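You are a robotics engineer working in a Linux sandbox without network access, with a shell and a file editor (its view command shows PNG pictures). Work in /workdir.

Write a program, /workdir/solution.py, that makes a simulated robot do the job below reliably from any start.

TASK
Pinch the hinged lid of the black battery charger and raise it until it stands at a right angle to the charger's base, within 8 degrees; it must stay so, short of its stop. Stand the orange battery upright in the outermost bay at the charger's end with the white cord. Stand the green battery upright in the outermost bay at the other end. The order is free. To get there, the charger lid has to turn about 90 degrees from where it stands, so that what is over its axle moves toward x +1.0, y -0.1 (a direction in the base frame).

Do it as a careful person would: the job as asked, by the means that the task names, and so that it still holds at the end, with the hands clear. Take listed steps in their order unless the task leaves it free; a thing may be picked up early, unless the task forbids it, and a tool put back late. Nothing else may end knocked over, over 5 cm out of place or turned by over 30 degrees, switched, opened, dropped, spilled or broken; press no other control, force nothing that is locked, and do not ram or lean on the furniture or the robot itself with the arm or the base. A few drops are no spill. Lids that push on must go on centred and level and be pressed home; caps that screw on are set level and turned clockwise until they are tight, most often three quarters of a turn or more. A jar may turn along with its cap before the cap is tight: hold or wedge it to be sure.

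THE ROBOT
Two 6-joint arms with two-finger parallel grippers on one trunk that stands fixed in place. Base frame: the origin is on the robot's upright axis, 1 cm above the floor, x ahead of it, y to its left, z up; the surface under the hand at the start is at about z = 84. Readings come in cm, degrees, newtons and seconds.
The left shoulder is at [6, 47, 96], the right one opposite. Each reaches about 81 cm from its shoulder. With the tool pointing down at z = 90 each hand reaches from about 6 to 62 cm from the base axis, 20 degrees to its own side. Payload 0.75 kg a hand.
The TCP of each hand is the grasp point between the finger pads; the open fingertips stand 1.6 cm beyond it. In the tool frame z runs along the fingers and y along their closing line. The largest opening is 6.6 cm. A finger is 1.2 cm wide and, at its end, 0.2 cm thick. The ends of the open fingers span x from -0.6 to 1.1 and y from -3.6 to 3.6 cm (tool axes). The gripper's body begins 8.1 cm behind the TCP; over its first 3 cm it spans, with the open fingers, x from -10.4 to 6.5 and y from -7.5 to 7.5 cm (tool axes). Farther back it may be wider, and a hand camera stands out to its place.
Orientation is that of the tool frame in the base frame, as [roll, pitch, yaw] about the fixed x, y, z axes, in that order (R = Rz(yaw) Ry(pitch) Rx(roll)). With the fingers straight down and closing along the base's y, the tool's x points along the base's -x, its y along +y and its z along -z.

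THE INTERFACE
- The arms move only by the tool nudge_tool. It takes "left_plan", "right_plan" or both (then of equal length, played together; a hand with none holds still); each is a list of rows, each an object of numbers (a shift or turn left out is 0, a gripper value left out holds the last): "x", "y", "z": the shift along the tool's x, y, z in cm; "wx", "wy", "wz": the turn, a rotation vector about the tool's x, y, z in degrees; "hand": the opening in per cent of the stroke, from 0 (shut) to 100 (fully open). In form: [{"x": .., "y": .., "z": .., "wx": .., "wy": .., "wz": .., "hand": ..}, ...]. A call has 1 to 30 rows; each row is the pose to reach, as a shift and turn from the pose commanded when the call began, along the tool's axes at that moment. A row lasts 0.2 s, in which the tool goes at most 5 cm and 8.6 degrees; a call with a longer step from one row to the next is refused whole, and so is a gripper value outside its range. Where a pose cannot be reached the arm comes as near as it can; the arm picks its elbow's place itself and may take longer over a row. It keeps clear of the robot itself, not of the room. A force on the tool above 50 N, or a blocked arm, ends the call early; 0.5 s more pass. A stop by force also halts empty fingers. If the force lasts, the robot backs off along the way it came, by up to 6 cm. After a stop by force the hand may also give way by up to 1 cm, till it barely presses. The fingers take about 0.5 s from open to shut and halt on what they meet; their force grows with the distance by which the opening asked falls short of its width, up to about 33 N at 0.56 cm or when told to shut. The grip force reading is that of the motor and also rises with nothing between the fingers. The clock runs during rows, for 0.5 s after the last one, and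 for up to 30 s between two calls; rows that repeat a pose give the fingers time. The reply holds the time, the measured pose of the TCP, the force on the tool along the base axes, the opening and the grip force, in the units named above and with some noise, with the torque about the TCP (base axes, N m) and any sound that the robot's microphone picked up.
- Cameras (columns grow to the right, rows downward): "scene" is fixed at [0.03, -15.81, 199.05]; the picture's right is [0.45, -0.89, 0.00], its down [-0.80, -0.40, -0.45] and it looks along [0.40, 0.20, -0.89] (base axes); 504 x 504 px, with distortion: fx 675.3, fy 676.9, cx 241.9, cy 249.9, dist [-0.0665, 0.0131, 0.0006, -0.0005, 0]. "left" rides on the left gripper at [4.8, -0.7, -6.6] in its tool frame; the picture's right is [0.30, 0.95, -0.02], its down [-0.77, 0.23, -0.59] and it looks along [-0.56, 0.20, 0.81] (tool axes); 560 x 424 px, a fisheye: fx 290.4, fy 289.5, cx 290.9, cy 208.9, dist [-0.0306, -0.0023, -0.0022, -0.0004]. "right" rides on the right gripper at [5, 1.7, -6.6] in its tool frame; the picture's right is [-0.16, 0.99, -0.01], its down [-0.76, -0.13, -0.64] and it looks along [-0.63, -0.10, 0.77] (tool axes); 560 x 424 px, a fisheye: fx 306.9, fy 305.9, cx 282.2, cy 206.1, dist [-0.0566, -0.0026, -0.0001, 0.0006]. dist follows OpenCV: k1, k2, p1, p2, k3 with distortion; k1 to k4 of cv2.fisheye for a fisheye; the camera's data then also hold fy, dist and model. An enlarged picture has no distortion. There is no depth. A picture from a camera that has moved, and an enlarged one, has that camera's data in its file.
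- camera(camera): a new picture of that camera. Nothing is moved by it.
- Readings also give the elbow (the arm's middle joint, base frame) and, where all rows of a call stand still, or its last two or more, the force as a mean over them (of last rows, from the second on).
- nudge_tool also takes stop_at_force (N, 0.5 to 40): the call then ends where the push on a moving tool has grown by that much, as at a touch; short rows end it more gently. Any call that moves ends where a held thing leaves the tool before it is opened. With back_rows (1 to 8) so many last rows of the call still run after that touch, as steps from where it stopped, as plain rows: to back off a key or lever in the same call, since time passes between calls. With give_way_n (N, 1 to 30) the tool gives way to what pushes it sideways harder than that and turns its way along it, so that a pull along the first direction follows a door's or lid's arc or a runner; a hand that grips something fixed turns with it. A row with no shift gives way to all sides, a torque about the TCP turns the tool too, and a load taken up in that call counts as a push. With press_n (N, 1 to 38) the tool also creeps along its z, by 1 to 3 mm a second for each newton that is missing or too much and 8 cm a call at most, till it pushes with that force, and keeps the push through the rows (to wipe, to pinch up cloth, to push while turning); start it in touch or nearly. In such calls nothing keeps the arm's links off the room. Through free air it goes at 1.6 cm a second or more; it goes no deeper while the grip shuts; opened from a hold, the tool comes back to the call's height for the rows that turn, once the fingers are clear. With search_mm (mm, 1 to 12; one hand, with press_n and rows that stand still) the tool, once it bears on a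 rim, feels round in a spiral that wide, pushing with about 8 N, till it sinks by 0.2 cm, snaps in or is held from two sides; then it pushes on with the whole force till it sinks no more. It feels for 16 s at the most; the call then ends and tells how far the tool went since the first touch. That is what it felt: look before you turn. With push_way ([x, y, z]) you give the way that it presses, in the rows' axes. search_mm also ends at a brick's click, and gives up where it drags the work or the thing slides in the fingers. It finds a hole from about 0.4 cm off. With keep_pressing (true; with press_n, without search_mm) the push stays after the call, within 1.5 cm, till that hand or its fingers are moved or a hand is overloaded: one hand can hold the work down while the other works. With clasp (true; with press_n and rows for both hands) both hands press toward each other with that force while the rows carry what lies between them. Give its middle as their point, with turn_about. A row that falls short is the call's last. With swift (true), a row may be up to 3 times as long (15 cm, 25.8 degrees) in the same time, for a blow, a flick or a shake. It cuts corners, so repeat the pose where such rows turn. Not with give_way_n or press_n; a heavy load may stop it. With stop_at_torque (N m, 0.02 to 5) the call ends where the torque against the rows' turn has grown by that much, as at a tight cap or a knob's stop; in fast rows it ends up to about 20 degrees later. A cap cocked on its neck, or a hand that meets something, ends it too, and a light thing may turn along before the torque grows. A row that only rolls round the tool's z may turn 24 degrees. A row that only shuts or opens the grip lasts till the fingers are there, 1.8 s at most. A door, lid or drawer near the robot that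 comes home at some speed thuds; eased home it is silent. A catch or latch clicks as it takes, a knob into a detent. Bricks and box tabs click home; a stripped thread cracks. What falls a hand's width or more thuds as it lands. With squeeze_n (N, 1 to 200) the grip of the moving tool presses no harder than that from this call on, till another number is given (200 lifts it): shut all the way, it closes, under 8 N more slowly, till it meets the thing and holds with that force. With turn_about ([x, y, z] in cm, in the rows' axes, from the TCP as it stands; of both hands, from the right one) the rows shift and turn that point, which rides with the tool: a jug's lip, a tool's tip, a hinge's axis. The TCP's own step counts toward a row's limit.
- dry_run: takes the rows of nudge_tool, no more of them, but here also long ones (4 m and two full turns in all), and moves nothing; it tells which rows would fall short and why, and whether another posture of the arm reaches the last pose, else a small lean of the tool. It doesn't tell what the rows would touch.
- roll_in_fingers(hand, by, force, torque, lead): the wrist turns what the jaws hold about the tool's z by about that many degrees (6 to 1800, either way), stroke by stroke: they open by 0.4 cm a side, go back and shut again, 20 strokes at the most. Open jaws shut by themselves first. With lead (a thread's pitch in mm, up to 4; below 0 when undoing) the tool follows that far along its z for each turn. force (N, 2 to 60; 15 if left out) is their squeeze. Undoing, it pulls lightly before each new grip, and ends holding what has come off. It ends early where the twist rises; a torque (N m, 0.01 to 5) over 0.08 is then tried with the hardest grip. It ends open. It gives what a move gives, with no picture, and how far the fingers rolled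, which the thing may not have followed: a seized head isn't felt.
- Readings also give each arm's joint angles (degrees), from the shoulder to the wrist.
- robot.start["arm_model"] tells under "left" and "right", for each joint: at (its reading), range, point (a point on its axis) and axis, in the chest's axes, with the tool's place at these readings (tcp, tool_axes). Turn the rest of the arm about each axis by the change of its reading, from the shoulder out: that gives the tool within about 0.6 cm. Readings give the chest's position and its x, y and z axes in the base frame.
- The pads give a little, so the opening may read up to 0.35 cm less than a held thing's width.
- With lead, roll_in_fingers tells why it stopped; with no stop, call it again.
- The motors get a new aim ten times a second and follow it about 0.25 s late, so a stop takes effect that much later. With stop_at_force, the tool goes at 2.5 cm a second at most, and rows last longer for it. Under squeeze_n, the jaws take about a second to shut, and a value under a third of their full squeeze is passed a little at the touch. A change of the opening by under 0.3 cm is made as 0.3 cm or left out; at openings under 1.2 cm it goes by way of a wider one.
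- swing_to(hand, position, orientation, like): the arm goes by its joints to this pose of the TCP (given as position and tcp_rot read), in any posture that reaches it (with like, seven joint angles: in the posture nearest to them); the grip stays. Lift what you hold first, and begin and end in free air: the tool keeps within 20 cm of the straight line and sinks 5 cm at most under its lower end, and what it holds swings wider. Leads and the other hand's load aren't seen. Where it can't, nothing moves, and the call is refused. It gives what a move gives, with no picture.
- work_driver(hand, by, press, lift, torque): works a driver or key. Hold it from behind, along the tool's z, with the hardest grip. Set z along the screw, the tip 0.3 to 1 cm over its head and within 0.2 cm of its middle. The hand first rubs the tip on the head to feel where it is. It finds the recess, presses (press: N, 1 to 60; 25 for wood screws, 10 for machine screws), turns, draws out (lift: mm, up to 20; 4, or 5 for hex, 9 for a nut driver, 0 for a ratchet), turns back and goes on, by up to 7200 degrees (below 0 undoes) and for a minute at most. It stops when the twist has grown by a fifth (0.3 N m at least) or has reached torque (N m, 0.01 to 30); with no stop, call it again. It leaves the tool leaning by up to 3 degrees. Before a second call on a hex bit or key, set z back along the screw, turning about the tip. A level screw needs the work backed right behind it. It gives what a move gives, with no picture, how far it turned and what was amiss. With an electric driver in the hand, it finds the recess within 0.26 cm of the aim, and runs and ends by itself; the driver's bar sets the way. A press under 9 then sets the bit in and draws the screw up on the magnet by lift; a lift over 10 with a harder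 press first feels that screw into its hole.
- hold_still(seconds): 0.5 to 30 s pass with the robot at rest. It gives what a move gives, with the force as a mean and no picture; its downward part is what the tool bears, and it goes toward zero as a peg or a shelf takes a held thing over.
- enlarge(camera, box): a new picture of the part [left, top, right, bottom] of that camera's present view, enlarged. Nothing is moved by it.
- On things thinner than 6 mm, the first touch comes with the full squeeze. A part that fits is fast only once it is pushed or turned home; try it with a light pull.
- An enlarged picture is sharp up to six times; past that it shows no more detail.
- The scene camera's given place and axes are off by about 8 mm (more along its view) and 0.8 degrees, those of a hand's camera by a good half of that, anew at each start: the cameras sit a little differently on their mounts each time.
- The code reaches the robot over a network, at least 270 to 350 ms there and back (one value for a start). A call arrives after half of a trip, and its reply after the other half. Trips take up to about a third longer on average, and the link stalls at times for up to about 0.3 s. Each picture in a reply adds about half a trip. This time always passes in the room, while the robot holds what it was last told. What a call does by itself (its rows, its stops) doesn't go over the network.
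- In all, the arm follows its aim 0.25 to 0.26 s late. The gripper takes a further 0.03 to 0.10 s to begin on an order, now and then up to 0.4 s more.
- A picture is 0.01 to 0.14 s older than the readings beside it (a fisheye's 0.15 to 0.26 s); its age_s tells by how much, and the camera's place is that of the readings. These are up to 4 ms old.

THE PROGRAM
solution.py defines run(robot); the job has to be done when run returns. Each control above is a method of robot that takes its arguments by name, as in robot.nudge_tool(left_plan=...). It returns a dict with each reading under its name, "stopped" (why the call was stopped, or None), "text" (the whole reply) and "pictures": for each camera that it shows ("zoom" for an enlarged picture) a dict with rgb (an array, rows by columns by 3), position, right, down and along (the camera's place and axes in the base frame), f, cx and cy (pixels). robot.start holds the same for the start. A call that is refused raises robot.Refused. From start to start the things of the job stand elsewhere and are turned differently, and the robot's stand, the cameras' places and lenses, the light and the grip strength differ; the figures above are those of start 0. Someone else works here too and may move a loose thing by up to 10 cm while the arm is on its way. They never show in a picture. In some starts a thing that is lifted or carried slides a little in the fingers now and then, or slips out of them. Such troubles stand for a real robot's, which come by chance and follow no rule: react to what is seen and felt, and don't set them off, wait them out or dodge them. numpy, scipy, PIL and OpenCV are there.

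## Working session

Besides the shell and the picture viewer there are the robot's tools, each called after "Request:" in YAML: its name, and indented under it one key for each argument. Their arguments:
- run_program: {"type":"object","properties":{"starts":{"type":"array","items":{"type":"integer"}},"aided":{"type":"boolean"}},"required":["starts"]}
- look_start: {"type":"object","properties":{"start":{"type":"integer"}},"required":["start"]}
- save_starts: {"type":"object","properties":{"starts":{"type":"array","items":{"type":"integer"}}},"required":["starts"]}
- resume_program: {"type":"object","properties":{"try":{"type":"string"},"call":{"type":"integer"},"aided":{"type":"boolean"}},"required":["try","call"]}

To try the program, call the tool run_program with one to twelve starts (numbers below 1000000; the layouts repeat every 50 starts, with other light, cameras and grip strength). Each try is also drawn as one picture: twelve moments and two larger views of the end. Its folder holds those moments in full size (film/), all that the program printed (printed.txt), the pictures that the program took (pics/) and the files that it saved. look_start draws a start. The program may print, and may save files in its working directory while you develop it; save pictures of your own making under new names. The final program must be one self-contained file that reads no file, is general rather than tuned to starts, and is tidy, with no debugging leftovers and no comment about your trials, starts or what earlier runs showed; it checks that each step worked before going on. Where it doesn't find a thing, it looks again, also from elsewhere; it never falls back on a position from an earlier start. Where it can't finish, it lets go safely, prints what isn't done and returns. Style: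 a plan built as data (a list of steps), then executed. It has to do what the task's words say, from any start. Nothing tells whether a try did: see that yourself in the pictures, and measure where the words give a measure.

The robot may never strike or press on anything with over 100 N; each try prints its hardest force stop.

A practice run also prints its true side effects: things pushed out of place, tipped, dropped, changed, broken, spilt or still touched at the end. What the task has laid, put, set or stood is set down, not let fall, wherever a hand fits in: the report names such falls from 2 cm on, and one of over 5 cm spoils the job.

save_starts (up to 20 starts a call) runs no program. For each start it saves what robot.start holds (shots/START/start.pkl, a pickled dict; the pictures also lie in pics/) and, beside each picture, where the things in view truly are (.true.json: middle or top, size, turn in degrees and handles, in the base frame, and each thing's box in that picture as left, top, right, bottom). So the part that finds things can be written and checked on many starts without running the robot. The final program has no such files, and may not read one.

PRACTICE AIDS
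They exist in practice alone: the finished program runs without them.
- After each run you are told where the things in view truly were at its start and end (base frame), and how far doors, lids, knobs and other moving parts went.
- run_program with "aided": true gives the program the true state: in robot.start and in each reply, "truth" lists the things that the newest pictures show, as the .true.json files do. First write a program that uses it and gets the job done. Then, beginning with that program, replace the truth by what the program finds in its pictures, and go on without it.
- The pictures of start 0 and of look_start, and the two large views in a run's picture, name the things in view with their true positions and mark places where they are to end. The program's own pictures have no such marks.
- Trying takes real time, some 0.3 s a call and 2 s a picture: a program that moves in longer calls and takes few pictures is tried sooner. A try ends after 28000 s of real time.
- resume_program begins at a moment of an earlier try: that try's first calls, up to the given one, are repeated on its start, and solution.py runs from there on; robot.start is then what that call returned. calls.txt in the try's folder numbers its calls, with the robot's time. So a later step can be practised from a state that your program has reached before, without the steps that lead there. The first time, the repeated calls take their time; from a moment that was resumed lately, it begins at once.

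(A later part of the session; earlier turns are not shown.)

```bash
cd /workdir && ls dev && wc -l dev/*.py solution.py && cat dev/build.sh && cat dev/vis.py
```

```text
an3.py
an4.py
an5.py
an7.py
arm.py
arm0.py
ba.pkl
ba.py
base.py
build.sh
camvar.py
debug.py
e1.py
e2.py
e3.py
e4.py
e5.py
e6.py
e7.py
e8.py
ed.py
find.py
fing.py
fing2.py
fing3.py
hand.py
job.py
kin.py
lib0.py
mont.py
o1.py
o2.py
plan.py
show.py
show2.py
util.py
v1.py
v2.py
v3.py
v4.py
v5.py
vis.py
    16 dev/an3.py
    19 dev/an4.py
     9 dev/an5.py
    14 dev/an7.py
   231 dev/arm.py
    52 dev/arm0.py
   112 dev/ba.py
    70 dev/base.py
    10 dev/camvar.py
    62 dev/debug.py
    24 dev/e1.py
    42 dev/e2.py
    17 dev/e3.py
    37 dev/e4.py
    42 dev/e5.py
    77 dev/e6.py
    20 dev/e7.py
    63 dev/e8.py
     4 dev/ed.py
   162 dev/find.py
    21 dev/fing.py
    13 dev/fing2.py
    41 dev/fing3.py
    24 dev/hand.py
   410 dev/job.py
    40 dev/kin.py
   465 dev/lib0.py
    13 dev/mont.py
    35 dev/o1.py
    12 dev/o2.py
   186 dev/plan.py
    14 dev/show.py
    11 dev/show2.py
    29 dev/util.py
     8 dev/v1.py
    10 dev/v2.py
    17 dev/v3.py
    23 dev/v4.py
    15 dev/v5.py
   432 dev/vis.py
  1507 solution.py
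  4409 total
cd /workdir/dev; cat vis.py hand.py find.py arm.py plan.py job.py $1 > ../solution.py; python3 -m py_compile ../solution.py; rm -rf ../__pycache__
from collections import Counter, namedtuple
from contextlib import suppress
from itertools import product

import cv2
import numpy as np
from scipy.spatial import ConvexHull
from scipy.spatial.transform import Rotation

# ---------------------------------------------------------------- geometry

EX, EY, EZ = np.eye(3)


def unit(v):
    v = np.asarray(v, float)
    return v / (np.linalg.norm(v, axis=-1, keepdims=True) + 1e-12)


def norm(v):
    return float(np.linalg.norm(v))


def turn(vector):
    """Rotation matrix of a rotation vector in degrees."""
    return Rotation.from_rotvec(vector, degrees=True).as_matrix()


def turn_vector(matrix):
    return Rotation.from_matrix(matrix[:3, :3]).as_rotvec(degrees=True)


def angle(a, b):
    return float(np.degrees(np.arctan2(norm(np.cross(a, b)), np.dot(a, b))))


def turn_onto(a, b):
    """The least rotation that takes direction a to direction b."""
    return turn(unit(np.cross(a, b)) * angle(a, b))


def frame(place=(0, 0, 0), axes=None):
    pose = np.eye(4)
    pose[:3, 3] = place
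    if axes is not None:
        pose[:3, :3] = axes
    return pose


def inv(pose):
    return frame(-pose[:3, :3].T @ pose[:3, 3], pose[:3, :3].T)


def apply(pose, points):
    return np.asarray(points, float) @ pose[:3, :3].T + pose[:3, 3]


def about(point, matrix):
    """The motion that turns space by a rotation matrix about a point."""
    point = np.asarray(point, float)
    return frame(point - matrix @ point, matrix)


# ---------------------------------------------------------------- shapes

def corners(low, high):
    return np.array([[x, y, z] for x in (low[0], high[0]) for y in (low[1], high[1])
                     for z in (low[2], high[2])], float)


def grid(low, high, spacing):
    return np.array(list(product(*(np.arange(a, b + 0.01, spacing) for a, b in zip(low, high)))))


class Solid:
    """A convex body that can hide edges."""

    def __init__(self, points):
        self.points = np.asarray(points, float)
        self.planes = np.unique(ConvexHull(self.points).equations.round(5), axis=0)

    def moved(self, pose):
        return Solid(apply(pose, self.points))

    def distance(self, points):
        """A lower bound of the distance to the nearest of the points."""
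        return (points @ self.planes[:, :3].T + self.planes[:, 3]).max(1).min()

    def wire(self):
        """Points along the body's edges."""
        faces = ConvexHull(self.points).simplices
        edges = np.unique(np.sort(np.vstack([faces[:, :2], faces[:, 1:], faces[:, ::2]])), axis=0)
        return np.vstack([np.linspace(a, b, int(norm(a - b) / 1.5) + 2) for a, b in self.points[edges]])

    def hides(self, points, eye, margin=0.0):
        way = unit(eye - points) @ self.planes[:, :3].T
        room = margin - self.planes[:, 3] - points @ self.planes[:, :3].T
        reach = room / np.where(np.abs(way) < 1e-9, 1e-9, way)
        enters = np.where(way <= -1e-9, reach, -np.inf).max(1)
        leaves = np.where(way > -1e-9, reach, np.inf).min(1)
        return (leaves > np.maximum(enters, 0.45)) & (enters < np.linalg.norm(eye - points, axis=1))


class Shape:
    """Points on the edges of a thing.

    A row holds the point, the edge's direction, the normals of the two faces that meet
    there, the radius to which the edge is rounded, and a weight.
    """

    SPACING = 0.25

    def __init__(self):
        self.rows = np.zeros((0, 14))
        self.solids = []

    def add(self, points, along, face_a, face_b, radius=0.0, weight=1.0):
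        parts = np.broadcast_arrays(points, along, face_a, face_b)
        extra = np.tile([radius, weight], (len(points), 1))
        self.rows = np.vstack([self.rows, np.hstack([*parts, extra])])

    def edge(self, start, end, face_a, face_b, radius=0.0, weight=1.0):
        start, span = np.asarray(start, float), np.subtract(end, start)
        count = max(2, int(norm(span) / self.SPACING))
        points = start + np.outer((np.arange(count) + 0.5) / count, span)
        self.add(points, unit(span), face_a, face_b, radius, weight)

    def box(self, low, high, radius, weight=1.0):
        low, high = np.minimum(low, high), np.maximum(low, high)
        middle, half = (low + high) / 2, (high - low) / 2
        self.solids.append(Solid(corners(low, high)))
        for along, one, two in ((EX, EY, EZ), (EY, EZ, EX), (EZ, EX, EY)):
            for a in (one, -one):
                for b in (two, -two):
                    centre, arm = middle + (a + b) * (half - radius), along * (half - 0.2)
                    self.edge(centre - arm, centre + arm, a, b, radius, weight)

    def tube(self, start, end, radius, weight=1.0):
        for side in (radius, -radius):
            self.edge(start, end, 0 * EX, 0 * EX, side, weight)

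    def ring(self, centre, radius, face, count=16, weight=1.0):
        phase = np.arange(count) * 2 * np.pi / count
        out = np.outer(np.cos(phase), EX) + np.outer(np.sin(phase), EY)
        self.add(centre + radius * out, np.cross(EZ, out), out, out if face is None else face,
                 0.0, weight)

    def join(self, other, pose):
        rows = other.rows.copy()
        rows[:, :12] = (rows[:, :12].reshape(-1, 3) @ pose[:3, :3].T).reshape(-1, 12)
        rows[:, :3] += pose[:3, 3]
        self.rows = np.vstack([self.rows, rows])
        self.solids += [solid.moved(pose) for solid in other.solids]
        return self

    def outline(self, eye):
        """The edge points that show from eye, with their directions and weights."""
        point, along, a, b = (self.rows[:, k:k + 3] for k in (0, 3, 6, 9))
        radius, weight = self.rows[:, 12:13], self.rows[:, 13]
        sight = eye - point
        sees_a, sees_b = (sight * a).sum(1) > 0, (sight * b).sum(1) > 0
        rim = unit(np.cross(along, sight))
        rim[(rim * (a + b)).sum(1) < 0] *= -1
        crease = sees_a & sees_b
        point = point + radius * np.where(crease[:, None], unit(a + b), rim)
        weight = np.where(crease & (radius[:, 0] > 0), 0.5 * weight, weight)
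        shown = sees_a | sees_b | ~a.any(1)
        for solid in self.solids:
            shown[shown] = ~solid.hides(point[shown], eye)
        return point[shown], along[shown], weight[shown]


# The charger's frame: origin under its middle, x toward the hinge, y along the row of bays.
DECK, BAY_FLOOR, BAYS = 3.0, 1.2, (-3.6, -1.2, 1.2, 3.6)
HINGE = np.array([3.75, 0.0, 7.2])
HANDLE = np.array([-3.4, 0.0, 7.2])
MIDDLE = np.array([0.0, 0.0, DECK])
LAMPS = np.array([[-2.44, 4.2, DECK], [-2.44, -4.2, DECK]])


def base_shape():
    shape = Shape()
    shape.box((-3.72, -5.45, 0.0), (3.72, 5.45, BAY_FLOOR), 0.25, 0.5)
    for side in (1, -1):
        shape.box((0.8 * side, -5.5, BAY_FLOOR), (3.75 * side, 5.5, DECK), 0.17)
        shape.box((2.55, 4.3 * side, DECK - 0.4), (3.75, 5.5 * side, 6.85), 0.14)
    for y in (-4.8, -2.4, 0.0, 2.4, 4.8):
        shape.box((-0.8, y - 0.4, BAY_FLOOR), (0.8, y + 0.4, DECK), 0.08)
    for lamp in LAMPS:
        shape.ring(lamp + 0.02 * EZ, 0.39, None, weight=2.0)
    return shape


def lid_shape():
    shape = Shape()
    shape.box((-1.2, -5.5, 6.9), (3.75, 5.5, 7.5), 0.12)
    shape.tube(HANDLE - 1.3 * EY, HANDLE + 1.3 * EY, 0.3)
    for y in (2.2, -2.2):
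        shape.tube((-2.5, y, HANDLE[2]), (-1.4, y, HANDLE[2]), 0.3)
    return shape


def lid_turn(degrees):
    return about(HINGE, turn(degrees * EY))


def charger_shape(lid):
    """The charger with its lid at an angle, or with None its base alone."""
    return base_shape() if lid is None else base_shape().join(lid_shape(), lid_turn(lid))


# A battery's frame: origin in the middle of its flat end, z toward the cap.
RADIUS, SLEEVE, LENGTH = 0.72, 3.65, 4.87


def battery_shape():
    shape = Shape()
    shape.tube(0.15 * EZ, SLEEVE * EZ, RADIUS)
    shape.tube(SLEEVE * EZ, (LENGTH - 0.1) * EZ, RADIUS - 0.03, 0.7)
    shape.ring(0.06 * EZ, RADIUS - 0.05, None, 24)
    shape.ring(SLEEVE * EZ, RADIUS - 0.03, None, 24)
    shape.ring(LENGTH * EZ, RADIUS - 0.06, EZ, 24, 0.7)
    return shape


def battery_wire(length=LENGTH):
    rings = Shape()
    for height in np.linspace(0, length, 4):
        rings.ring(height * EZ, RADIUS, None)
    return rings.rows[:, :3]


# ---------------------------------------------------------------- pictures

class Picture:
    """A picture, its lens, the camera's pose as read, and the solids that block its view."""

    def __init__(self, data):
        self.rgb = np.ascontiguousarray(data["rgb"], np.uint8)
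        self.size = np.array(self.rgb.shape[1::-1])
        self.pose = frame(data["position"], Rotation.from_matrix(
            np.column_stack([data["right"], data["down"], data["along"]])).as_matrix())
        self.focal = np.array([data["f"], data.get("fy", data["f"])], float)
        self.centre = np.array([data["cx"], data["cy"]], float)
        self.lens, self.dist = data.get("model"), np.asarray(data.get("dist", []), float)
        self.log = cv2.GaussianBlur(np.log(self.rgb.astype(np.float32) + 12), (0, 0), 0.9)
        self.blockers = []

    def project(self, points):
        x, y, z = np.moveaxis(np.asarray(points, float), -1, 0)
        k = self.dist
        if self.lens == "fisheye":
            off = np.hypot(x, y) + 1e-12
            theta = np.arctan2(off, z)
            scale = theta * np.polyval([*k[::-1], 1], theta ** 2) / off
            u, v = x * scale, y * scale
        else:
            u, v = x / np.maximum(z, 1e-3), y / np.maximum(z, 1e-3)
            if k.size:
                r2 = np.minimum(u * u + v * v, 1.0)
                scale = np.polyval([k[4], k[1], k[0], 1], r2)
                u, v = (u * scale + 2 * k[2] * u * v + k[3] * (r2 + 2 * u * u),
                        v * scale + 2 * k[3] * u * v + k[2] * (r2 + 2 * v * v))
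        return np.stack([u, v], -1) * self.focal + self.centre

    def rays(self, pixels):
        flat = ((np.asarray(pixels, float) - self.centre) / self.focal).reshape(-1, 1, 2)
        if self.lens == "fisheye":
            flat = cv2.fisheye.undistortPoints(flat, np.eye(3), self.dist)
        elif self.dist.size:
            flat = cv2.undistortPoints(flat, np.eye(3), self.dist)
        return unit(np.column_stack([flat[:, 0], np.ones(len(flat))]))

    def seen_at(self, pixel, height):
        """The point at that height that shows in a pixel."""
        eye, ray = self.pose[:3, 3], self.pose[:3, :3] @ self.rays(pixel)[0]
        return eye + ray * (height - eye[2]) / min(ray[2], -0.05)

    def block(self, solids, pose, margin):
        self.blockers = self.blockers + [(solid.moved(inv(self.pose) @ pose), margin)
                                         for solid in solids]

    def shows(self, points, border=4):
        pixels = self.project(points)
        shown = ((pixels > border) & (pixels < self.size - 1 - border)).all(1) & (points[:, 2] > 1)
        for solid, margin in self.blockers:
            shown &= ~solid.hides(points, np.zeros(3), margin)
        return shown

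    def values(self, image, pose, points):
        """What an image made from the picture holds at those points of a thing that show."""
        points = apply(inv(self.pose) @ pose, points)
        columns, rows = self.project(points[self.shows(points)]).round().astype(int).T
        return image[rows, columns] if len(rows) else np.zeros(1)

    def trace(self, points, along):
        """Pixels of edge points, and the edges' unit normals in the picture."""
        pixels = self.project(points)
        tangent = unit(self.project(points + 0.01 * along) - pixels)
        return pixels, tangent[:, ::-1] * [1, -1]


def sample(image, pixels):
    return cv2.remap(image, np.asarray(pixels, np.float32), None, cv2.INTER_CUBIC,
                     borderMode=cv2.BORDER_REPLICATE)


def edge_field(image, floor):
    """Edge directions as doubled-angle complex numbers, near unit length on clear edges."""
    slope = (cv2.Sobel(image, cv2.CV_32F, 1, 0) + 1j * cv2.Sobel(image, cv2.CV_32F, 0, 1)) / 8
    return (slope ** 2).sum(2) / ((np.abs(slope) ** 2).sum(2) + floor ** 2)


def find_edges(image, pixels, normals, span):
    """For each pixel, the offset to the best edge along its normal, and that edge's contrast."""
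    step = max(0.5, span / 12)
    count = int(span / step) + 2
    offsets = step * np.arange(-count, count + 1)
    line = pixels[:, None] + offsets[:, None] * normals[:, None]
    beside = (normals[:, ::-1] * [1, -1])[:, None]
    profile = sum(sample(image, line + k * beside) for k in (-1.5, 0, 1.5)) / 3
    contrast = np.linalg.norm(profile[:, 2:] - profile[:, :-2], axis=2) / (2 * step)
    offsets = offsets[2:-2]
    left, here, right = contrast[:, :-2], contrast[:, 1:-1], contrast[:, 2:]
    peaks = np.where((here >= left) & (here > right), here, 0)
    best = (peaks / (peaks + 0.12) * np.exp(-0.5 * (offsets / span) ** 2)).argmax(1)
    at = np.arange(len(best)), best
    refine = 0.5 * (right - left)[at] / np.maximum((2 * here - left - right)[at], 1e-6)
    return offsets[best] + step * np.clip(refine, -0.5, 0.5), peaks[at]


# ---------------------------------------------------------------- fitting shapes to pictures

def shifted(pose, change, pivot):
    """A pose changed by a shift and a turn about pivot, both in its own axes."""
    return pose @ frame(change[:3]) @ about(pivot, turn(change[3:]))


def visible_outline(picture, shape, pose):
    """The part of a shape's outline that a picture shows, with the shape at pose in the camera."""
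    point, along, weight = shape.outline(inv(pose)[:3, 3])
    shown = picture.shows(apply(pose, point))
    return point[shown], along[shown], weight[shown]


class Fit:
    """Fits a shape's pose to the edges in one or more pictures.

    spread tells how far off the expected pose may be: three shifts, and three turns about pivot.
    """

    def __init__(self, shape, pictures, pose, spread, pivot):
        self.shape, self.pose = shape, pose
        self.views = [(picture, inv(picture.pose) @ pose) for picture in pictures]
        self.spread, self.pivot = np.asarray(spread, float) + 1e-6, np.asarray(pivot, float)

    def scale(self, picture, pose):
        return picture.focal[0] / norm(apply(pose, self.pivot))

    def match(self, change, span):
        """Edge offsets in cm, their derivatives by the change, contrasts and weights."""
        found = [(np.zeros(0), np.zeros((0, 6)), np.zeros(0), np.zeros(0))]
        for picture, expected in self.views:
            pose = shifted(expected, change, self.pivot)
            point, along, weight = visible_outline(picture, self.shape, pose)
            if len(point) < 4:
                continue
            scale = self.scale(picture, pose)
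            pixels, normals = picture.trace(apply(pose, point), along @ pose[:3, :3].T)
            offset, contrast = find_edges(picture.log, pixels, normals, max(1.5, span * scale))
            slopes = [((picture.project(apply(shifted(expected, change + step, self.pivot), point))
                        - pixels) * normals).sum(1) for step in 1e-3 * np.eye(6)]
            found.append((offset / scale, np.column_stack(slopes) * 1e3 / scale, contrast, weight))
        return [np.concatenate(part) for part in zip(*found)]

    def refine(self, change, spans):
        """Returns the improved change and the share of the outline that is seen."""
        for span in spans:
            offset, slopes, contrast, weight = self.match(change, span)
            clear = contrast ** 2 / (contrast ** 2 + 0.05 ** 2)
            step, width = np.zeros(6), 0.35 * span
            for _ in range(6):
                close = 1 / (1 + ((offset - slopes @ step) / width) ** 2)
                weighed = slopes.T * (weight * clear * close / (3 * width) ** 2)
                step = np.linalg.solve(weighed @ slopes + np.diag(self.spread ** -2),
                                       weighed @ offset - change * self.spread ** -2)
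            change = change + step
        hit = np.exp(-0.5 * ((offset - slopes @ step) / (0.45 * span)) ** 2)
        return change, float((weight * clear * hit).sum() / (weight.sum() + 3))

    def guesses(self, count, cell, around=np.zeros(6), share=1.0):
        """Slides the outline, as seen from various places, over the first view; best first."""
        picture, expected = self.views[0]
        scale = self.scale(picture, expected)
        shrink = min(1.0, 1 / (cell * scale))
        small = cv2.resize(picture.log, None, fx=shrink, fy=shrink, interpolation=cv2.INTER_AREA)
        reach = int(2.5 * share * self.spread[:3].max() * scale * shrink) + 2
        field = np.pad(edge_field(cv2.GaussianBlur(small, (0, 0), 0.6), 0.1), reach + 1)
        windows = np.lib.stride_tricks.sliding_window_view(field, (2 * reach + 1,) * 2)
        first = shifted(expected, around, self.pivot)
        middle = apply(first, self.pivot)
        point, along, weight = self.shape.outline(inv(first)[:3, 3])
        every = slice(None, None, 1 + len(point) // 250)
        point, along, weight = point[every], along[every], weight[every]
        dice, found = np.random.default_rng(0), []
        for k in range(count):
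            change = around + dice.normal(size=6) * share * self.spread * (k > 0)
            pose = shifted(expected, change, self.pivot)
            pose = frame(axes=turn_onto(apply(pose, self.pivot), middle)) @ pose
            shown = picture.shows(apply(pose, point))
            pixels, normals = picture.trace(apply(pose, point[shown]), along[shown] @ pose[:3, :3].T)
            u, v = np.floor((pixels + 0.5) * shrink).astype(int).T + 1
            want = (weight[shown] * (normals @ [1, -1j]) ** 2).astype(field.dtype)
            score = np.tensordot(want, windows[v, u], 1).real / weight.sum()
            slide = np.array(np.unravel_index(score.argmax(), score.shape)[::-1]) - reach
            there = picture.rays(picture.project(middle) + slide / shrink)[0]
            step = inv(expected) @ frame(axes=turn_onto(middle, there)) @ pose
            found.append((score.max(), np.r_[apply(step, self.pivot) - self.pivot, turn_vector(step)]))
        return sorted(found, key=lambda item: -item[0])

    def best(self, changes, spans):
        fits = [self.refine(change, spans) for change in changes]
        return max(fits, key=lambda fit: fit[1] - 0.002 * norm(fit[0] / self.spread) ** 2)

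    def search(self, count=200, keep=12, cell=0.18):
        """The pose that fits best, and the share of the outline that supports it."""
        change = np.zeros(6)
        for share, size, spans in ((1.0, 1.4 * cell, (0.5, 0.3, 0.2, 0.12)), (0.4, cell, (0.2, 0.12))):
            guesses = [guess for _, guess in self.guesses(count, size, change, share)[:keep]]
            change, _ = self.best([change] + guesses, spans)
        change, support = self.refine(change, (0.2, 0.15, 0.12, 0.1, 0.08, 0.08, 0.08))
        return shifted(self.pose, change, self.pivot), support
```

```bash
cd /workdir && cat dev/hand.py dev/find.py
```

```text
def finger_shape(gap):
    """The outline of the fingers' ends as the hand's own camera sees it, in the tool frame."""
    shape = Shape()
    edges = (((0.8, 0.0, 1.65), (-0.13, -0.03, 1.58), 4.0),
             ((-0.13, -0.03, 1.58), (-1.58, 0.36, -2.5), 1.0),
             ((0.8, 0.16, 1.65), (1.69, 1.82, -2.5), 1.0))
    for side in (1, -1):
        for *ends, weight in edges:
            start, end = (np.array(ends) + gap / 2 * EY) * [1, side, 1]
            shape.edge(start, end, 0 * EX, 0 * EX, weight=weight)
    return shape


def hand_solids(gap):
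    wedge = np.array([[0.8, 0, 1.65], [-0.13, 0, 1.6], [0.8, 0.16, 1.65], [-0.13, 0.16, 1.6],
                      [2, 0.45, -3.9], [2, 2.4, -3.9], [-2.1, 0.45, -3.9], [-2.1, 2.4, -3.9]])
    root = np.vstack([wedge[4:], corners((-2.7, 0.55, -6.2), (2.9, 2.5, -4.7)),
                      corners((-2.7, 0.6, -8.1), (1.5, 2.5, -8.0))])
    fingers = [(part + gap / 2 * EY) * [1, side, 1] for part in (wedge, root) for side in (1, -1)]
    body = [corners((-3, -7.5, -13), (3, 7.5, -8.1)), corners((-10.4, -2.8, -14), (-2, 2.8, -8.1)),
            corners((-3.5, -3.5, -23), (3.5, 3.5, -12))]
    return [Solid(points) for points in fingers + body]



# ---------------------------------------------------------------- finding things

SLEEVE_WIRE = battery_wire(SLEEVE)
ROUGH_TABLE = 85.0
AREA_X, AREA_Y = (16, 68), (-42, 42)
ROUGH, NEAR, FINE = (3, 3, 3, 4.5, 4.5, 4.5), (1, 1, 1, 2.5, 2.5, 3.5), (0.3, 0.3, 0.3, 1, 1, 1)
EFFORT = {ROUGH: (400, 12), NEAR: (200, 10), FINE: (60, 4)}
TINT_LIMITS = {"orange": (0.42, 0.56), "green": (0.18, 0.35)}


def heading(way):
    return float(np.degrees(np.arctan2(way[1], way[0])))


def levelled(picture, charger):
    """A charger's pose, set level on the table along the camera's line of sight."""
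    pixel = picture.project(apply(inv(picture.pose) @ charger, MIDDLE))
    return frame(picture.seen_at(pixel, ROUGH_TABLE + DECK) - MIDDLE,
                 turn(heading(charger[:3, 0]) * EZ))


def charger_candidates(picture, shape):
    found = []
    for x, y in product(range(AREA_X[0] + 10, AREA_X[1], 11), range(AREA_Y[0] + 9, AREA_Y[1], 11)):
        guess = frame((x, y, ROUGH_TABLE))
        if picture.shows(apply(inv(picture.pose) @ guess, [MIDDLE]))[0]:
            score, change = Fit(shape, [picture], guess, (3, 3, 0.5, 2, 2, 12), MIDDLE).guesses(40, 0.3)[0]
            found.append((score, levelled(picture, shifted(guess, change, MIDDLE))))
    return [pose for _, pose in sorted(found, key=lambda item: -item[0])]


def lid_angle(pictures, charger):
    """The lid's angle that fits the pictures best."""
    fit = Fit(lid_shape(), pictures, charger, (0, 0, 0, 0, 200, 0), HINGE)
    return float(fit.best(np.outer(range(0, 105, 4), np.eye(6)[4]), (0.3, 0.2, 0.15))[0][4])


def fit_charger(picture, expected, lid, spread):
    """The charger's pose in a picture, or None. Tries a wider search, and the lid as it is seen."""
    pose = expected
    for trial in (spread, ROUGH, NEAR):
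        pose, support = Fit(charger_shape(lid), [picture], expected if trial == ROUGH else pose,
                            trial, MIDDLE).search(*EFFORT[trial])
        if support > 0.43:
            return pose
        if trial == ROUGH and lid is not None:
            lid = lid_angle([picture], pose)
    return None


def cord_cover(picture, charger, side):
    """How much white lies across one black end face of the charger."""
    face = grid((-1, 5.5 * side, 1.5), (3.4, 5.5 * side, 2.7), 0.1)
    white = picture.values(picture.log.min(2), charger, face)
    return float(np.clip(2 * (white - np.percentile(white, 35) - 0.3), 0, 1).mean())


def tint(picture, colour):
    """How strongly each pixel has the battery's colour."""
    red, green, blue = np.moveaxis(picture.log, 2, 0)
    if colour == "orange":
        return np.minimum(red - green, 1.5 * (green - blue))
    return np.minimum(green - red + 0.2, green - blue - 0.1)


def least_tint(pictures, charger, colour):
    """The tint that a sleeve needs to stand out from the table."""
    front = grid((-10, -6, 0), (-5, 6, 0), 0.5)
    table = max(np.median(picture.values(tint(picture, colour), charger, front)) for picture in pictures)
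    return float(np.clip(table + 0.15, *TINT_LIMITS[colour]))


def sleeve_tint(picture, battery, colour):
    """The tint seen where a battery at that pose has its sleeve."""
    eye = heading(apply(inv(battery), picture.pose[:3, 3]))
    line = grid((RADIUS, 0, 0.3), (RADIUS, 0, SLEEVE - 0.3), 0.2)
    level = tint(picture, colour)
    return max(np.median(picture.values(level, battery, line @ turn((eye + aside) * EZ).T))
               for aside in (-33, 0, 33))


def lying(middle, bearing):
    """The pose of a battery on its side, its cap toward bearing and its x pointing down."""
    return frame(middle, turn(bearing * EZ) @ turn(90 * EY)) @ frame(-SLEEVE / 2 * EZ)


def stands(battery):
    return battery[2, 2] > 0.7


def at_rest(battery):
    """A battery's measured pose, made exactly upright or level about its sleeve's end."""
    axes = np.eye(3) if stands(battery) else lying(0 * EZ, heading(battery[:3, 2]))[:3, :3]
    return frame(apply(battery, SLEEVE * EZ), axes) @ frame(-SLEEVE * EZ)


def overlap(picture, patch, battery):
    """How well a convex patch of a picture agrees with a battery's sleeve, from 0 to 1."""
    view = inv(picture.pose) @ battery
    facing = (SLEEVE_WIRE[:, :2] * unit(inv(view)[:3, 3] - SLEEVE_WIRE)[:, :2]).sum(1) > -0.1
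    sleeve = cv2.convexHull(picture.project(apply(view, SLEEVE_WIRE[facing])).astype(np.float32))
    common = cv2.intersectConvexConvex(patch, sleeve)[0]
    return common / (cv2.contourArea(patch) + cv2.contourArea(sleeve) - common + 1e-6)


def colour_patches(picture, colour, height):
    """The convex outlines, middles and strengths of patches of a colour that have a battery's size."""
    level = tint(picture, colour)
    ground = max(np.median(level), TINT_LIMITS[colour][0] - 0.18)
    for threshold in np.arange(ground, level.max(), 0.08):
        outlines, _ = cv2.findContours(np.uint8(level > threshold), cv2.RETR_LIST,
                                       cv2.CHAIN_APPROX_SIMPLE)
        for outline in sorted(outlines, key=cv2.contourArea)[-25:]:
            patch = cv2.convexHull(outline).astype(np.float32)
            moments = cv2.moments(patch)
            if cv2.contourArea(outline) < max(15, 0.5 * moments["m00"]):
                continue
            pixel = np.array([moments["m10"], moments["m01"]]) / moments["m00"]
            place = picture.seen_at(pixel, height)
            area = moments["m00"] * (norm(place - picture.pose[:3, 3]) / picture.focal[0]) ** 2
            if 0.7 < area < 10 and AREA_X[0] < place[0] < AREA_X[1] and AREA_Y[0] < place[1] < AREA_Y[1]:
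                yield patch, pixel, np.clip(level[int(pixel[1]), int(pixel[0])] - ground, 0, 0.35)


def resting_places(picture, pixel, charger, height):
    """The points at that height over the table or the charger's deck that show in a pixel."""
    low, high = (picture.seen_at(pixel, charger[2, 3] + floor + height) for floor in (0, DECK))
    return [low, high] if (abs(apply(inv(charger), high)[:2]) < (4.3, 6.0)).all() else [low]


def battery_guesses(picture, colour, charger):
    """Standing and lying poses that agree with a patch of the colour; best first."""
    found = []
    for patch, pixel, strength in colour_patches(picture, colour, charger[2, 3] + 1.5):
        poses = [frame(middle + 0.3 * unit((middle - picture.pose[:3, 3]) * [1, 1, 0]) - SLEEVE / 2 * EZ)
                 for middle in resting_places(picture, pixel, charger, SLEEVE / 2)]
        poses += [lying(middle, bearing) for middle in resting_places(picture, pixel, charger, RADIUS)
                  for bearing in range(0, 360, 12)]
        found += [(overlap(picture, patch, pose) + strength, patch, pose) for pose in poses]
    return [guess[1:] for guess in sorted(found, key=lambda guess: -guess[0]) if guess[0] > 0.65]


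def distinct(guesses, count, degrees):
    """The first few guesses that differ from each other in place, or by that much in direction."""
    kept = []
    for patch, pose in guesses:
        if len(kept) < count and all(norm(apply(pose - known, SLEEVE / 2 * EZ)) > 3
                                     or angle(pose[:3, 2], known[:3, 2]) > degrees for _, known in kept):
            kept.append((patch, pose))
    return kept


def batteries_in(picture, colour, charger, least):
    """Scores from 0 to 1 and poses of what may be the battery in an enlarged picture."""
    for patch, guess in distinct(battery_guesses(picture, colour, charger), 6, 40):
        pose, support = Fit(battery_shape(), [picture], guess, (0.4, 0.4, 0.4, 4, 4, 0),
                            LENGTH / 2 * EZ).search(40, 4, 0.1)
        agreement = overlap(picture, patch, pose)
        if support > 0.42 and agreement > 0.6 and sleeve_tint(picture, pose, colour) > least:
            yield (support + agreement) / 2, at_rest(pose)
```

```bash
cd /workdir && cat dev/arm.py dev/plan.py
```

```text
# ---------------------------------------------------------------- arms

class Trouble(Exception):
    """A step did not go as expected."""


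def attitude(yaw, pitch):
    """Tool axes with a level closing line, the fingers pitched up from straight down toward yaw."""
    return turn(yaw * EZ) @ turn((180 - pitch) * EY)


def raised(pose, height):
    return frame(height * EZ) @ pose


class Arm:
    """One arm with its camera.

    Poses are true ones as far as known: offset and skew lead there from the tool's pose as read.
    lag is how far each joint rests from its command after moving in its + and its - direction.
    held is a gripped battery's pose in the tool frame, and trail the way it has been carried.
    """

    STROKE = 6.6
    LAG = np.array([[-0.25, 0.1, 0.0, -0.1, -0.1, -0.2], [0.25, 2.3, 0.75, 0.1, 0.25, 0.2]])
    LAG_RANGE = np.array([0.5, 1.5, 1.0, 1.0, 1.0, 1.0])

    def __init__(self, robot, name, readings):
        self.robot, self.name, self.readings = robot, name, readings
        model = robot.start["arm_model"][name]
        chain = np.array([model["point"][1], model["point"][3], model["point"][5], model["tcp"]])
        self.shoulder = chain[0] + robot.start["chest position"]
        self.upper, self.fore, self.hand = np.linalg.norm(np.diff(chain, axis=0), axis=1)
        self.side = np.sign(self.shoulder[1])
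        self.home = frame((27, 32 * self.side, 107), attitude(-25 * self.side, 0))
        self.lens = Picture(robot.start["pictures"][name])
        self.aim = self.read_pose
        self.mount, self.mount_support = inv(self.aim) @ self.lens.pose, 0.4
        self.offset, self.skew = np.zeros(3), np.eye(3)
        self.lag = self.LAG.copy()
        self.held, self.trail = None, []

    @property
    def read_pose(self):
        axes = Rotation.from_euler("xyz", self.readings[self.name + "_tcp_rot"], degrees=True)
        return frame(self.readings[self.name + "_position"], axes.as_matrix())

    @property
    def pose(self):
        return self.as_true(self.read_pose)

    @property
    def gap(self):
        return self.readings[self.name + "_finger_gap"]

    def as_true(self, pose):
        return frame(pose[:3, 3] + self.offset, pose[:3, :3] @ self.skew)

    def as_read(self, pose):
        return frame(pose[:3, 3] - self.offset, pose[:3, :3] @ self.skew.T)

    def is_at(self, pose):
        """Takes note of the tool's true pose."""
        self.offset = (pose - self.read_pose)[:3, 3]
        self.skew = self.read_pose[:3, :3].T @ pose[:3, :3]

    def joints(self, pose):
        wrist = apply(pose, -self.hand * EZ) - self.shoulder
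        bend = np.arccos(np.clip((wrist @ wrist - self.upper ** 2 - self.fore ** 2)
                                 / (2 * self.upper * self.fore), -1, 0.99))
        lean = np.arctan2(norm(wrist[:2]), wrist[2]) - np.arctan2(
            self.fore * np.sin(bend), self.upper + self.fore * np.cos(bend))
        waist = np.arctan2(wrist[1], wrist[0])
        fore = Rotation.from_euler("ZY", [waist, lean + bend]).as_matrix()
        m = fore.T @ pose[:3, :3]
        return np.degrees([waist, lean, bend, np.arctan2(m[1, 2], m[0, 2]),
                           np.arccos(np.clip(m[2, 2], -1, 1)), np.arctan2(m[2, 1], -m[2, 0])])

    def pose_of(self, joints):
        upper = turn(joints[0] * EZ) @ turn(joints[1] * EY)
        fore = upper @ turn(joints[2] * EY)
        tool = fore @ Rotation.from_euler("ZYZ", joints[3:], degrees=True).as_matrix()
        return frame(self.shoulder + self.upper * upper[:, 2] + self.fore * fore[:, 2]
                     + self.hand * tool[:, 2], tool)

    def slack(self, poses):
        """How far, in cm or the like, the poses stay inside what the arm does well."""
        poses = [self.as_read(pose) for pose in poses]
        stretch = max(norm(apply(pose, -self.hand * EZ) - self.shoulder) for pose in poses)
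        wrist = np.array([self.joints(pose)[3:] for pose in poses])
        return min(self.upper + self.fore - 1 - stretch, (wrist[:, 1].min() - 12) / 4,
                   ([170, 122, 158] - np.abs(wrist)).min() / 4)

    def solids(self, gap):
        return hand_solids(gap) + [Solid(corners((-1.4, -1.4, -2.6), (1.4, 1.4, 0))).moved(self.mount)]

    def way_down(self, point):
        """How a point that rides with the tool moves while the shoulder alone lowers it by 1 cm."""
        out = (point - self.offset - self.shoulder) * [1, 1, 0]
        return out * (point - self.offset - self.shoulder)[2] / (out @ out) - EZ

    def facing(self, eye, target):
        """The pose with the camera at eye and the target in view between the fingertips."""
        axes = attitude(heading(target - eye), angle(target - eye, -EZ) - 25)
        return frame(eye - axes @ self.mount[:3, 3], axes)

    def note(self, reply, aim):
        self.readings.update(reply)
        self.aim = self.read_pose if reply["stopped"] else aim
        if reply["stopped"]:
            raise Trouble(f"the {self.name} arm was stopped: {reply['stopped']}")

    def send(self, aims, gap=None, **options):
        for first in range(0, len(aims), 30):
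            batch, rows = aims[first:first + 30], []
            for aim in batch:
                step = inv(self.aim) @ aim
                rows.append(dict(zip(("x", "y", "z", "wx", "wy", "wz"),
                                     map(float, [*step[:3, 3], *turn_vector(step)]))))
                if gap is not None:
                    rows[-1]["hand"] = min(100.0, 100 * gap / self.STROKE)
            self.note(self.robot.nudge_tool(**{self.name + "_plan": rows}, **options), batch[-1])

    def follow(self, poses, gap=None, learn=0.7):
        """Goes through the poses, leading each joint by its lag, and learns from where it ends."""
        last = self.joints(self.read_pose)
        lag, way, aims = last - self.joints(self.aim), np.zeros(6), []
        for pose in poses:
            wanted = self.joints(self.as_read(pose))
            moves = np.abs(wanted - last) > [0.02, 0.08, 0.04, 0.08, 0.05, 0.2]
            way = np.where(moves, np.sign(wanted - last), way)
            last = np.where(moves, wanted, last)
            lag = np.where(way > 0, self.lag[0], np.where(way < 0, self.lag[1], lag))
            aims += between(aims[-1] if aims else self.aim, self.pose_of(last - lag), 4.8, 8.3)
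        self.send(aims, gap)
        miss = self.joints(self.read_pose) - last
        self.lag += learn * miss * np.array([way > 0, way < 0])
        self.lag = np.clip(self.lag, self.LAG - self.LAG_RANGE, self.LAG + self.LAG_RANGE)

    def move(self, goal, step=3.0, gap=None, learn=0.7):
        """A straight move that eases into its end."""
        *poses, _ = [self.pose] + between(self.pose, goal, step, 2.3 * step)
        self.follow(poses[1:] + between(poses[-1], goal, step / 3, step), gap, learn)

    def carry(self, poses):
        for pose in poses:
            self.move(pose, 1.3)
            self.trail.append(self.read_pose)

    def settle(self, goal, within=0.12, tries=4):
        for _ in range(tries):
            if norm((goal - self.pose)[:3, 3]) < within:
                break
            self.move(goal, 1.0)

    def push(self, way, step=0.4):
        """Shifts the command itself, with no lead for friction."""
        self.send(between(self.aim, frame(way) @ self.aim, step, 1) + [frame(way) @ self.aim])

    def grip(self, gap, squeeze=200):
        self.send([self.aim] * 3, gap, squeeze_n=squeeze)

    def release(self):
        """Opens a little, draws back gently, and then opens wide."""
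        self.held = None
        self.grip(self.gap + 1.2)
        self.move(raised(backed(self.pose, 2.5), 2), 0.7)
        self.move(raised(backed(self.pose, 6), 5), gap=self.STROKE)

    def swing_home(self):
        if self.pose[2, 3] < self.home[2, 3] - 3 or self.gap < self.STROKE - 0.3:
            self.move(raised(self.pose, max((self.home - self.pose)[2, 3], 0)), gap=self.STROKE)
        angles = Rotation.from_matrix(self.home[:3, :3]).as_euler("xyz", degrees=True)
        self.note(self.robot.swing_to(hand=self.name, position=self.home[:3, 3].tolist(),
                                      orientation=angles.tolist()), self.home)

    def calibrate(self):
        """Finds where the camera truly sits, from where it sees the fingers, unless that is known."""
        if self.mount_support > 0.8:
            return
        picture = self.look()
        picture.blockers = []
        tool, support = Fit(finger_shape(self.gap), [picture], self.pose,
                            (0.5, 0.5, 0.5, 0.4, 0.4, 0.4), 0 * EZ).search(30, 8, 0.1)
        if support > self.mount_support:
            self.mount, self.mount_support = inv(tool) @ picture.pose, support

    def look(self, point=None, radius=None):
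        """The hand camera's whole view, or an enlarged one of the surroundings of a point."""
        if point is None:
            picture = Picture(self.robot.camera(camera=self.name)["pictures"][self.name])
        else:
            picture = enlarged(self.robot, self.name, self.lens,
                               apply(inv(self.pose @ self.mount), point), radius)
        picture.pose = self.pose @ self.mount
        picture.block(hand_solids(self.gap)[:4], self.pose, 0.08)
        return picture


class SceneCamera:
    def __init__(self, robot):
        self.robot, self.lens = robot, Picture(robot.start["pictures"]["scene"])

    def look(self, point=None, radius=None):
        if point is None:
            return Picture(self.robot.camera(camera="scene")["pictures"]["scene"])
        return enlarged(self.robot, "scene", self.lens, apply(inv(self.lens.pose), point), radius)


def partway(start, end, part):
    spin = turn(turn_vector(inv(start) @ end) * part)
    return frame(start[:3, 3] + (end - start)[:3, 3] * part, start[:3, :3] @ spin)


def between(start, end, step, degrees):
    """Evenly spaced poses after start, up to and including end."""
    count = int(max(norm((end - start)[:, 3]) / step, norm(turn_vector(inv(start) @ end)) / degrees)) + 1
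    return [partway(start, end, part) for part in np.arange(1, count + 1) / count]


def through(poses, step, degrees):
    """The poses with others filled in between them."""
    return poses[:1] + [pose for pair in zip(poses, poses[1:]) for pose in between(*pair, step, degrees)]


def enlarged(robot, camera, lens, point, radius):
    half = np.clip(np.arctan(radius / norm(point)) * lens.focal[0], 42, 150)
    middle = np.clip(lens.project(point), half, lens.size - half)
    box = [int(value) for value in (*(middle - half), *(middle + half))]
    return Picture(robot.enlarge(camera=camera, box=box)["pictures"]["zoom"])


# ---------------------------------------------------------------- choosing grips

def wire(solids):
    return np.vstack([solid.wire() for solid in solids])


def room(solids, poses, points):
    """The least distance between points and solids that pass through the poses."""
    points = np.vstack([apply(inv(pose), points) for pose in poses])
    return min(solid.distance(points) for solid in solids) if len(points) else 10.0


def risk(*margins):
    return float(np.exp(-1.5 * np.array(margins)).sum())


def cheapest(options):
    return min(options, key=lambda option: option[0])


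def backed(pose, distance):
    return pose @ frame(-distance * EZ)


def pinch_pose(arm, pitch, lean, lid):
    """The tool pinching the lid's handle, in the charger's frame."""
    axes = attitude(0, pitch) @ turn(lean * arm.side * EX) @ turn(-90 * arm.side * EZ)
    return frame(apply(lid_turn(lid), HANDLE), axes) @ frame((-0.3, 0, -0.55))


def steadying_pose(arm, yaw, pitch, back):
    """The tool with its fingertips on the front of the deck, or on its way there."""
    tips = (-2.5, 3.0 * arm.side, DECK + 0.25 * back)
    return frame(tips, attitude(-yaw * arm.side, pitch)) @ frame((-0.8, 0, -1.65 - back))


def choose_lid_grips(arms, charger, cord_side, obstacles):
    """Which hand lifts and which steadies, and at what angles; obstacles in the charger's frame."""
    swept = np.vstack([apply(lid_turn(lid), wire(lid_shape().solids)) for lid in range(0, 91, 15)])
    options = []
    for lifter, holder in (arms, arms[::-1]):
        lifting, holding, lifts, holds = lifter.solids(2.2), holder.solids(0), [], []
        for angles in product((35, 42, 50), (20, 30, 40)):
            poses = [backed(pinch_pose(lifter, *angles, lid), back)
                     for lid, back in ((0, 6), (0, 0), (30, 0), (60, 0), (90, 0), (90, 5))]
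            cost = risk(lifter.slack(charger @ poses), room(lifting, poses, obstacles))
            lifts.append((cost, angles, np.vstack([apply(pose, wire(lifting)) for pose in poses])))
        for angles in product((45, 60, 75), (40, 47, 55)):
            poses = [steadying_pose(holder, *angles, back) for back in (0, 3, 6)]
            cost = risk(holder.slack(charger @ poses), room(holding, poses, obstacles),
                        room(holder.solids(Arm.STROKE), poses[1:], obstacles),
                        room(holding, poses, swept) + 1.2, 1.0 if holder.side == cord_side else 3.0)
            holds.append((cost, angles, poses[:1]))
        for (lift_cost, lift, points), (hold_cost, hold, poses) in product(lifts, holds):
            cost = lift_cost + hold_cost + risk(room(holding, poses, points))
            options.append((cost + 0.002 * (lift[1] + hold[1]), lifter, lift, holder, hold))
    return cheapest(options)[1:]


GRIP_HEIGHT, CARRY_HEIGHT, HOVER = 3.3, 2.9, 1.2
GRIP_POINT = frame(GRIP_HEIGHT * EZ)
FINGERTIP = np.array([[0.8, 0, 1.65], [-0.13, 0, 1.6]])
BATTERY = Solid(battery_wire())

# One move of a battery: the tool's pose in the battery's frame, the width between the fingers,
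# the tool's poses on the way, and whether that way ends upright in front of the bay.
Transfer = namedtuple("Transfer", "cost arm grip width way to_bay")


def standing_grip(yaw, pitch):
    return frame(GRIP_HEIGHT * EZ, attitude(yaw, pitch)) @ frame((-0.2, 0, -0.75))


def lying_grip(axes, along):
    """The tool holding a lying battery, its fingertips just clear of what the battery lies on."""
    deepest = ((FINGERTIP - 0.25 * EX) @ axes[0]).max()
    return frame(along * EZ, axes) @ frame((-0.25, 0, (RADIUS - 0.1 - deepest) / axes[0, 2]))


def outward(arm, pose):
    return heading(pose[:3, 3] - arm.shoulder)


def strain(arm, poses):
    return risk(arm.slack(through(poses, 6, 15)))


class TransferPlanner:
    """Chooses how to bring a battery to its bay, among obstacles that are sets of points."""

    def __init__(self, arms, charger, bay, obstacles):
        self.arms, self.charger, self.obstacles = arms, charger, obstacles
        self.table = charger[2, 3]
        self.bay = frame(bay[:3, 3])
        self.front = frame(apply(bay, (-7.5, 0, DECK + HOVER - BAY_FLOOR)))
        self.steep = []
        for arm, pitch, aside in product(arms, (59, 65), (-32, 32)):
            grip = lying_grip(attitude(0, pitch), GRIP_HEIGHT)
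            put = frame(axes=turn((outward(arm, bay) + aside) * EZ)) @ grip
            self.steep.append((self.grip_cost(arm, 2.4, raised(self.bay, 0.6) @ put), arm, grip, aside))

    def crowding(self, arm, gap, poses):
        solids = arm.solids(gap)
        body = np.vstack([solid.points for solid in solids[2:]])
        lowest = min(apply(pose, body)[:, 2].min() for pose in poses)
        return risk(lowest - self.table - 1.2,
                    *(room(solids, poses, points) + 0.5 for points in self.obstacles))

    def grip_cost(self, arm, gap, tool):
        poses = [backed(tool, 4), tool, raised(tool, 3)]
        return risk(arm.slack(poses)) + self.crowding(arm, gap, poses)

    def best_yaw(self, arm, battery, pitch, gap):
        """The cost and the yaw of the best way round for a hand to hold an upright battery."""
        ahead = outward(arm, battery)
        return cheapest((self.grip_cost(arm, gap, battery @ standing_grip(ahead + aside, pitch))
                         + (aside / 100) ** 2, ahead + aside) for aside in range(-45, 46, 9))

    def route(self, start, end):
        """The battery's poses on a level way round the obstacles, and then up or down to the end."""
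        level, options = raised(end, (start - end)[2, 3]), []
        for detour in grid((-8, -8, 0), (8, 8, 0), 4):
            via = frame(detour) @ partway(start, level, 0.5)
            rooms = [room([BATTERY], [pose], np.vstack(self.obstacles))
                     for pose in through([start, via, level], 1, 15)]
            length = norm((via - start)[:, 3]) + norm((level - via)[:, 3])
            options.append((risk(*rooms) + length / 50, via))
        return [start, cheapest(options)[1], level, end]

    def to_bay(self, cost, arm, grip, poses, yaw):
        poses = poses[:-1] + self.route(poses[-1], self.front @ frame(axes=turn(yaw * EZ)))
        return Transfer(cost, arm, grip, 2 * RADIUS, [pose @ grip for pose in poses], True)

    def liftings(self, battery):
        """Ways to take up a standing battery."""
        floor = battery[2, 3] - self.table
        lifted = raised(battery, DECK + HOVER - floor if floor > 0.8 else CARRY_HEIGHT)
        for arm, pitch in product(self.arms, (22, 30, 38, 46)):
            pick_cost, pick = self.best_yaw(arm, battery, pitch, 4.0)
            put_cost, put = self.best_yaw(arm, raised(self.bay, 0.6), pitch, 2.4)
            grip = standing_grip(pick, pitch)
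            reach = norm(battery[:3, 3] - arm.shoulder) + norm(self.bay[:3, 3] - arm.shoulder)
            cost = (pick_cost + put_cost + ((pitch - 33) / 60) ** 2 + reach / 100
                    + strain(arm, [lifted @ grip, self.front @ standing_grip(put, pitch)]))
            yield cost, arm, grip, [lifted], put - pick

    def uprightings(self, battery):
        """Ways to take up a lying battery and turn it upright in the air."""
        point, bearing = (battery @ GRIP_POINT)[:3, 3], heading(battery[:3, 2])
        for put_cost, arm, grip, aside in self.steep:
            yaw = outward(arm, battery) + aside
            poses = [frame(point + rise * EZ, turn(way * EZ) @ turn(tilt * EY)) @ inv(GRIP_POINT)
                     for rise, way, tilt in ((1.5, bearing, 90), (4, bearing, 50), (4, yaw, 50), (5.3, yaw, 0))]
            tools = [pose @ grip for pose in [battery] + poses]
            cost = put_cost + strain(arm, tools)
            cost += self.crowding(arm, 3.0, through(tools, 9, 30)) if cost < 3 else 3
            yield cost, arm, grip, poses, outward(arm, self.bay) + aside

    def relaying(self, battery):
        """The best way to lay a lying battery elsewhere, so that it can be turned upright there."""
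        sides = [(attitude(0, pitch) @ turn(spin * EZ), 2 * RADIUS)
                 for pitch, spin in product((55, 70, 90, 110, 125), (0, 180))]
        ends = [(attitude(lean, 90) @ turn(spin * EZ), LENGTH)
                for lean, spin in product((-35, -20, 0, 20, 35), (90, -90))]
        grips = []
        for arm, (axes, width) in product(self.arms, sides + ends):
            grip = lying_grip(axes, LENGTH / 2)
            grips.append((self.grip_cost(arm, width + 1.6, battery @ grip) + width / 30, arm, grip, width))
        places = [lying(apply(self.charger, (-13, y, RADIUS)), bearing)
                  for y, bearing in product((-18, -10, 10, 18), range(0, 360, 30))]
        places = [(cheapest(self.uprightings(place))[0], place) for place in places]
        lifted, options = raised(battery, HOVER), []
        for (cost, arm, grip, width), (place_cost, place) in product(
                sorted(grips, key=lambda option: option[0])[:4], places):
            cost += strain(arm, [lifted @ grip, place @ grip]) + norm((place - lifted)[:, 3]) / 100
            options.append((cost + 2 * place_cost, arm, grip, width, place))
        cost, arm, grip, width, place = cheapest(options)
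        return Transfer(cost, arm, grip, width, [pose @ grip for pose in self.route(lifted, place)], False)

    def plan(self, battery):
        if stands(battery):
            return self.to_bay(*cheapest(self.liftings(battery)))
        direct = cheapest(self.uprightings(battery))
        return self.to_bay(*direct) if direct[0] < 0.8 else self.relaying(battery)
```

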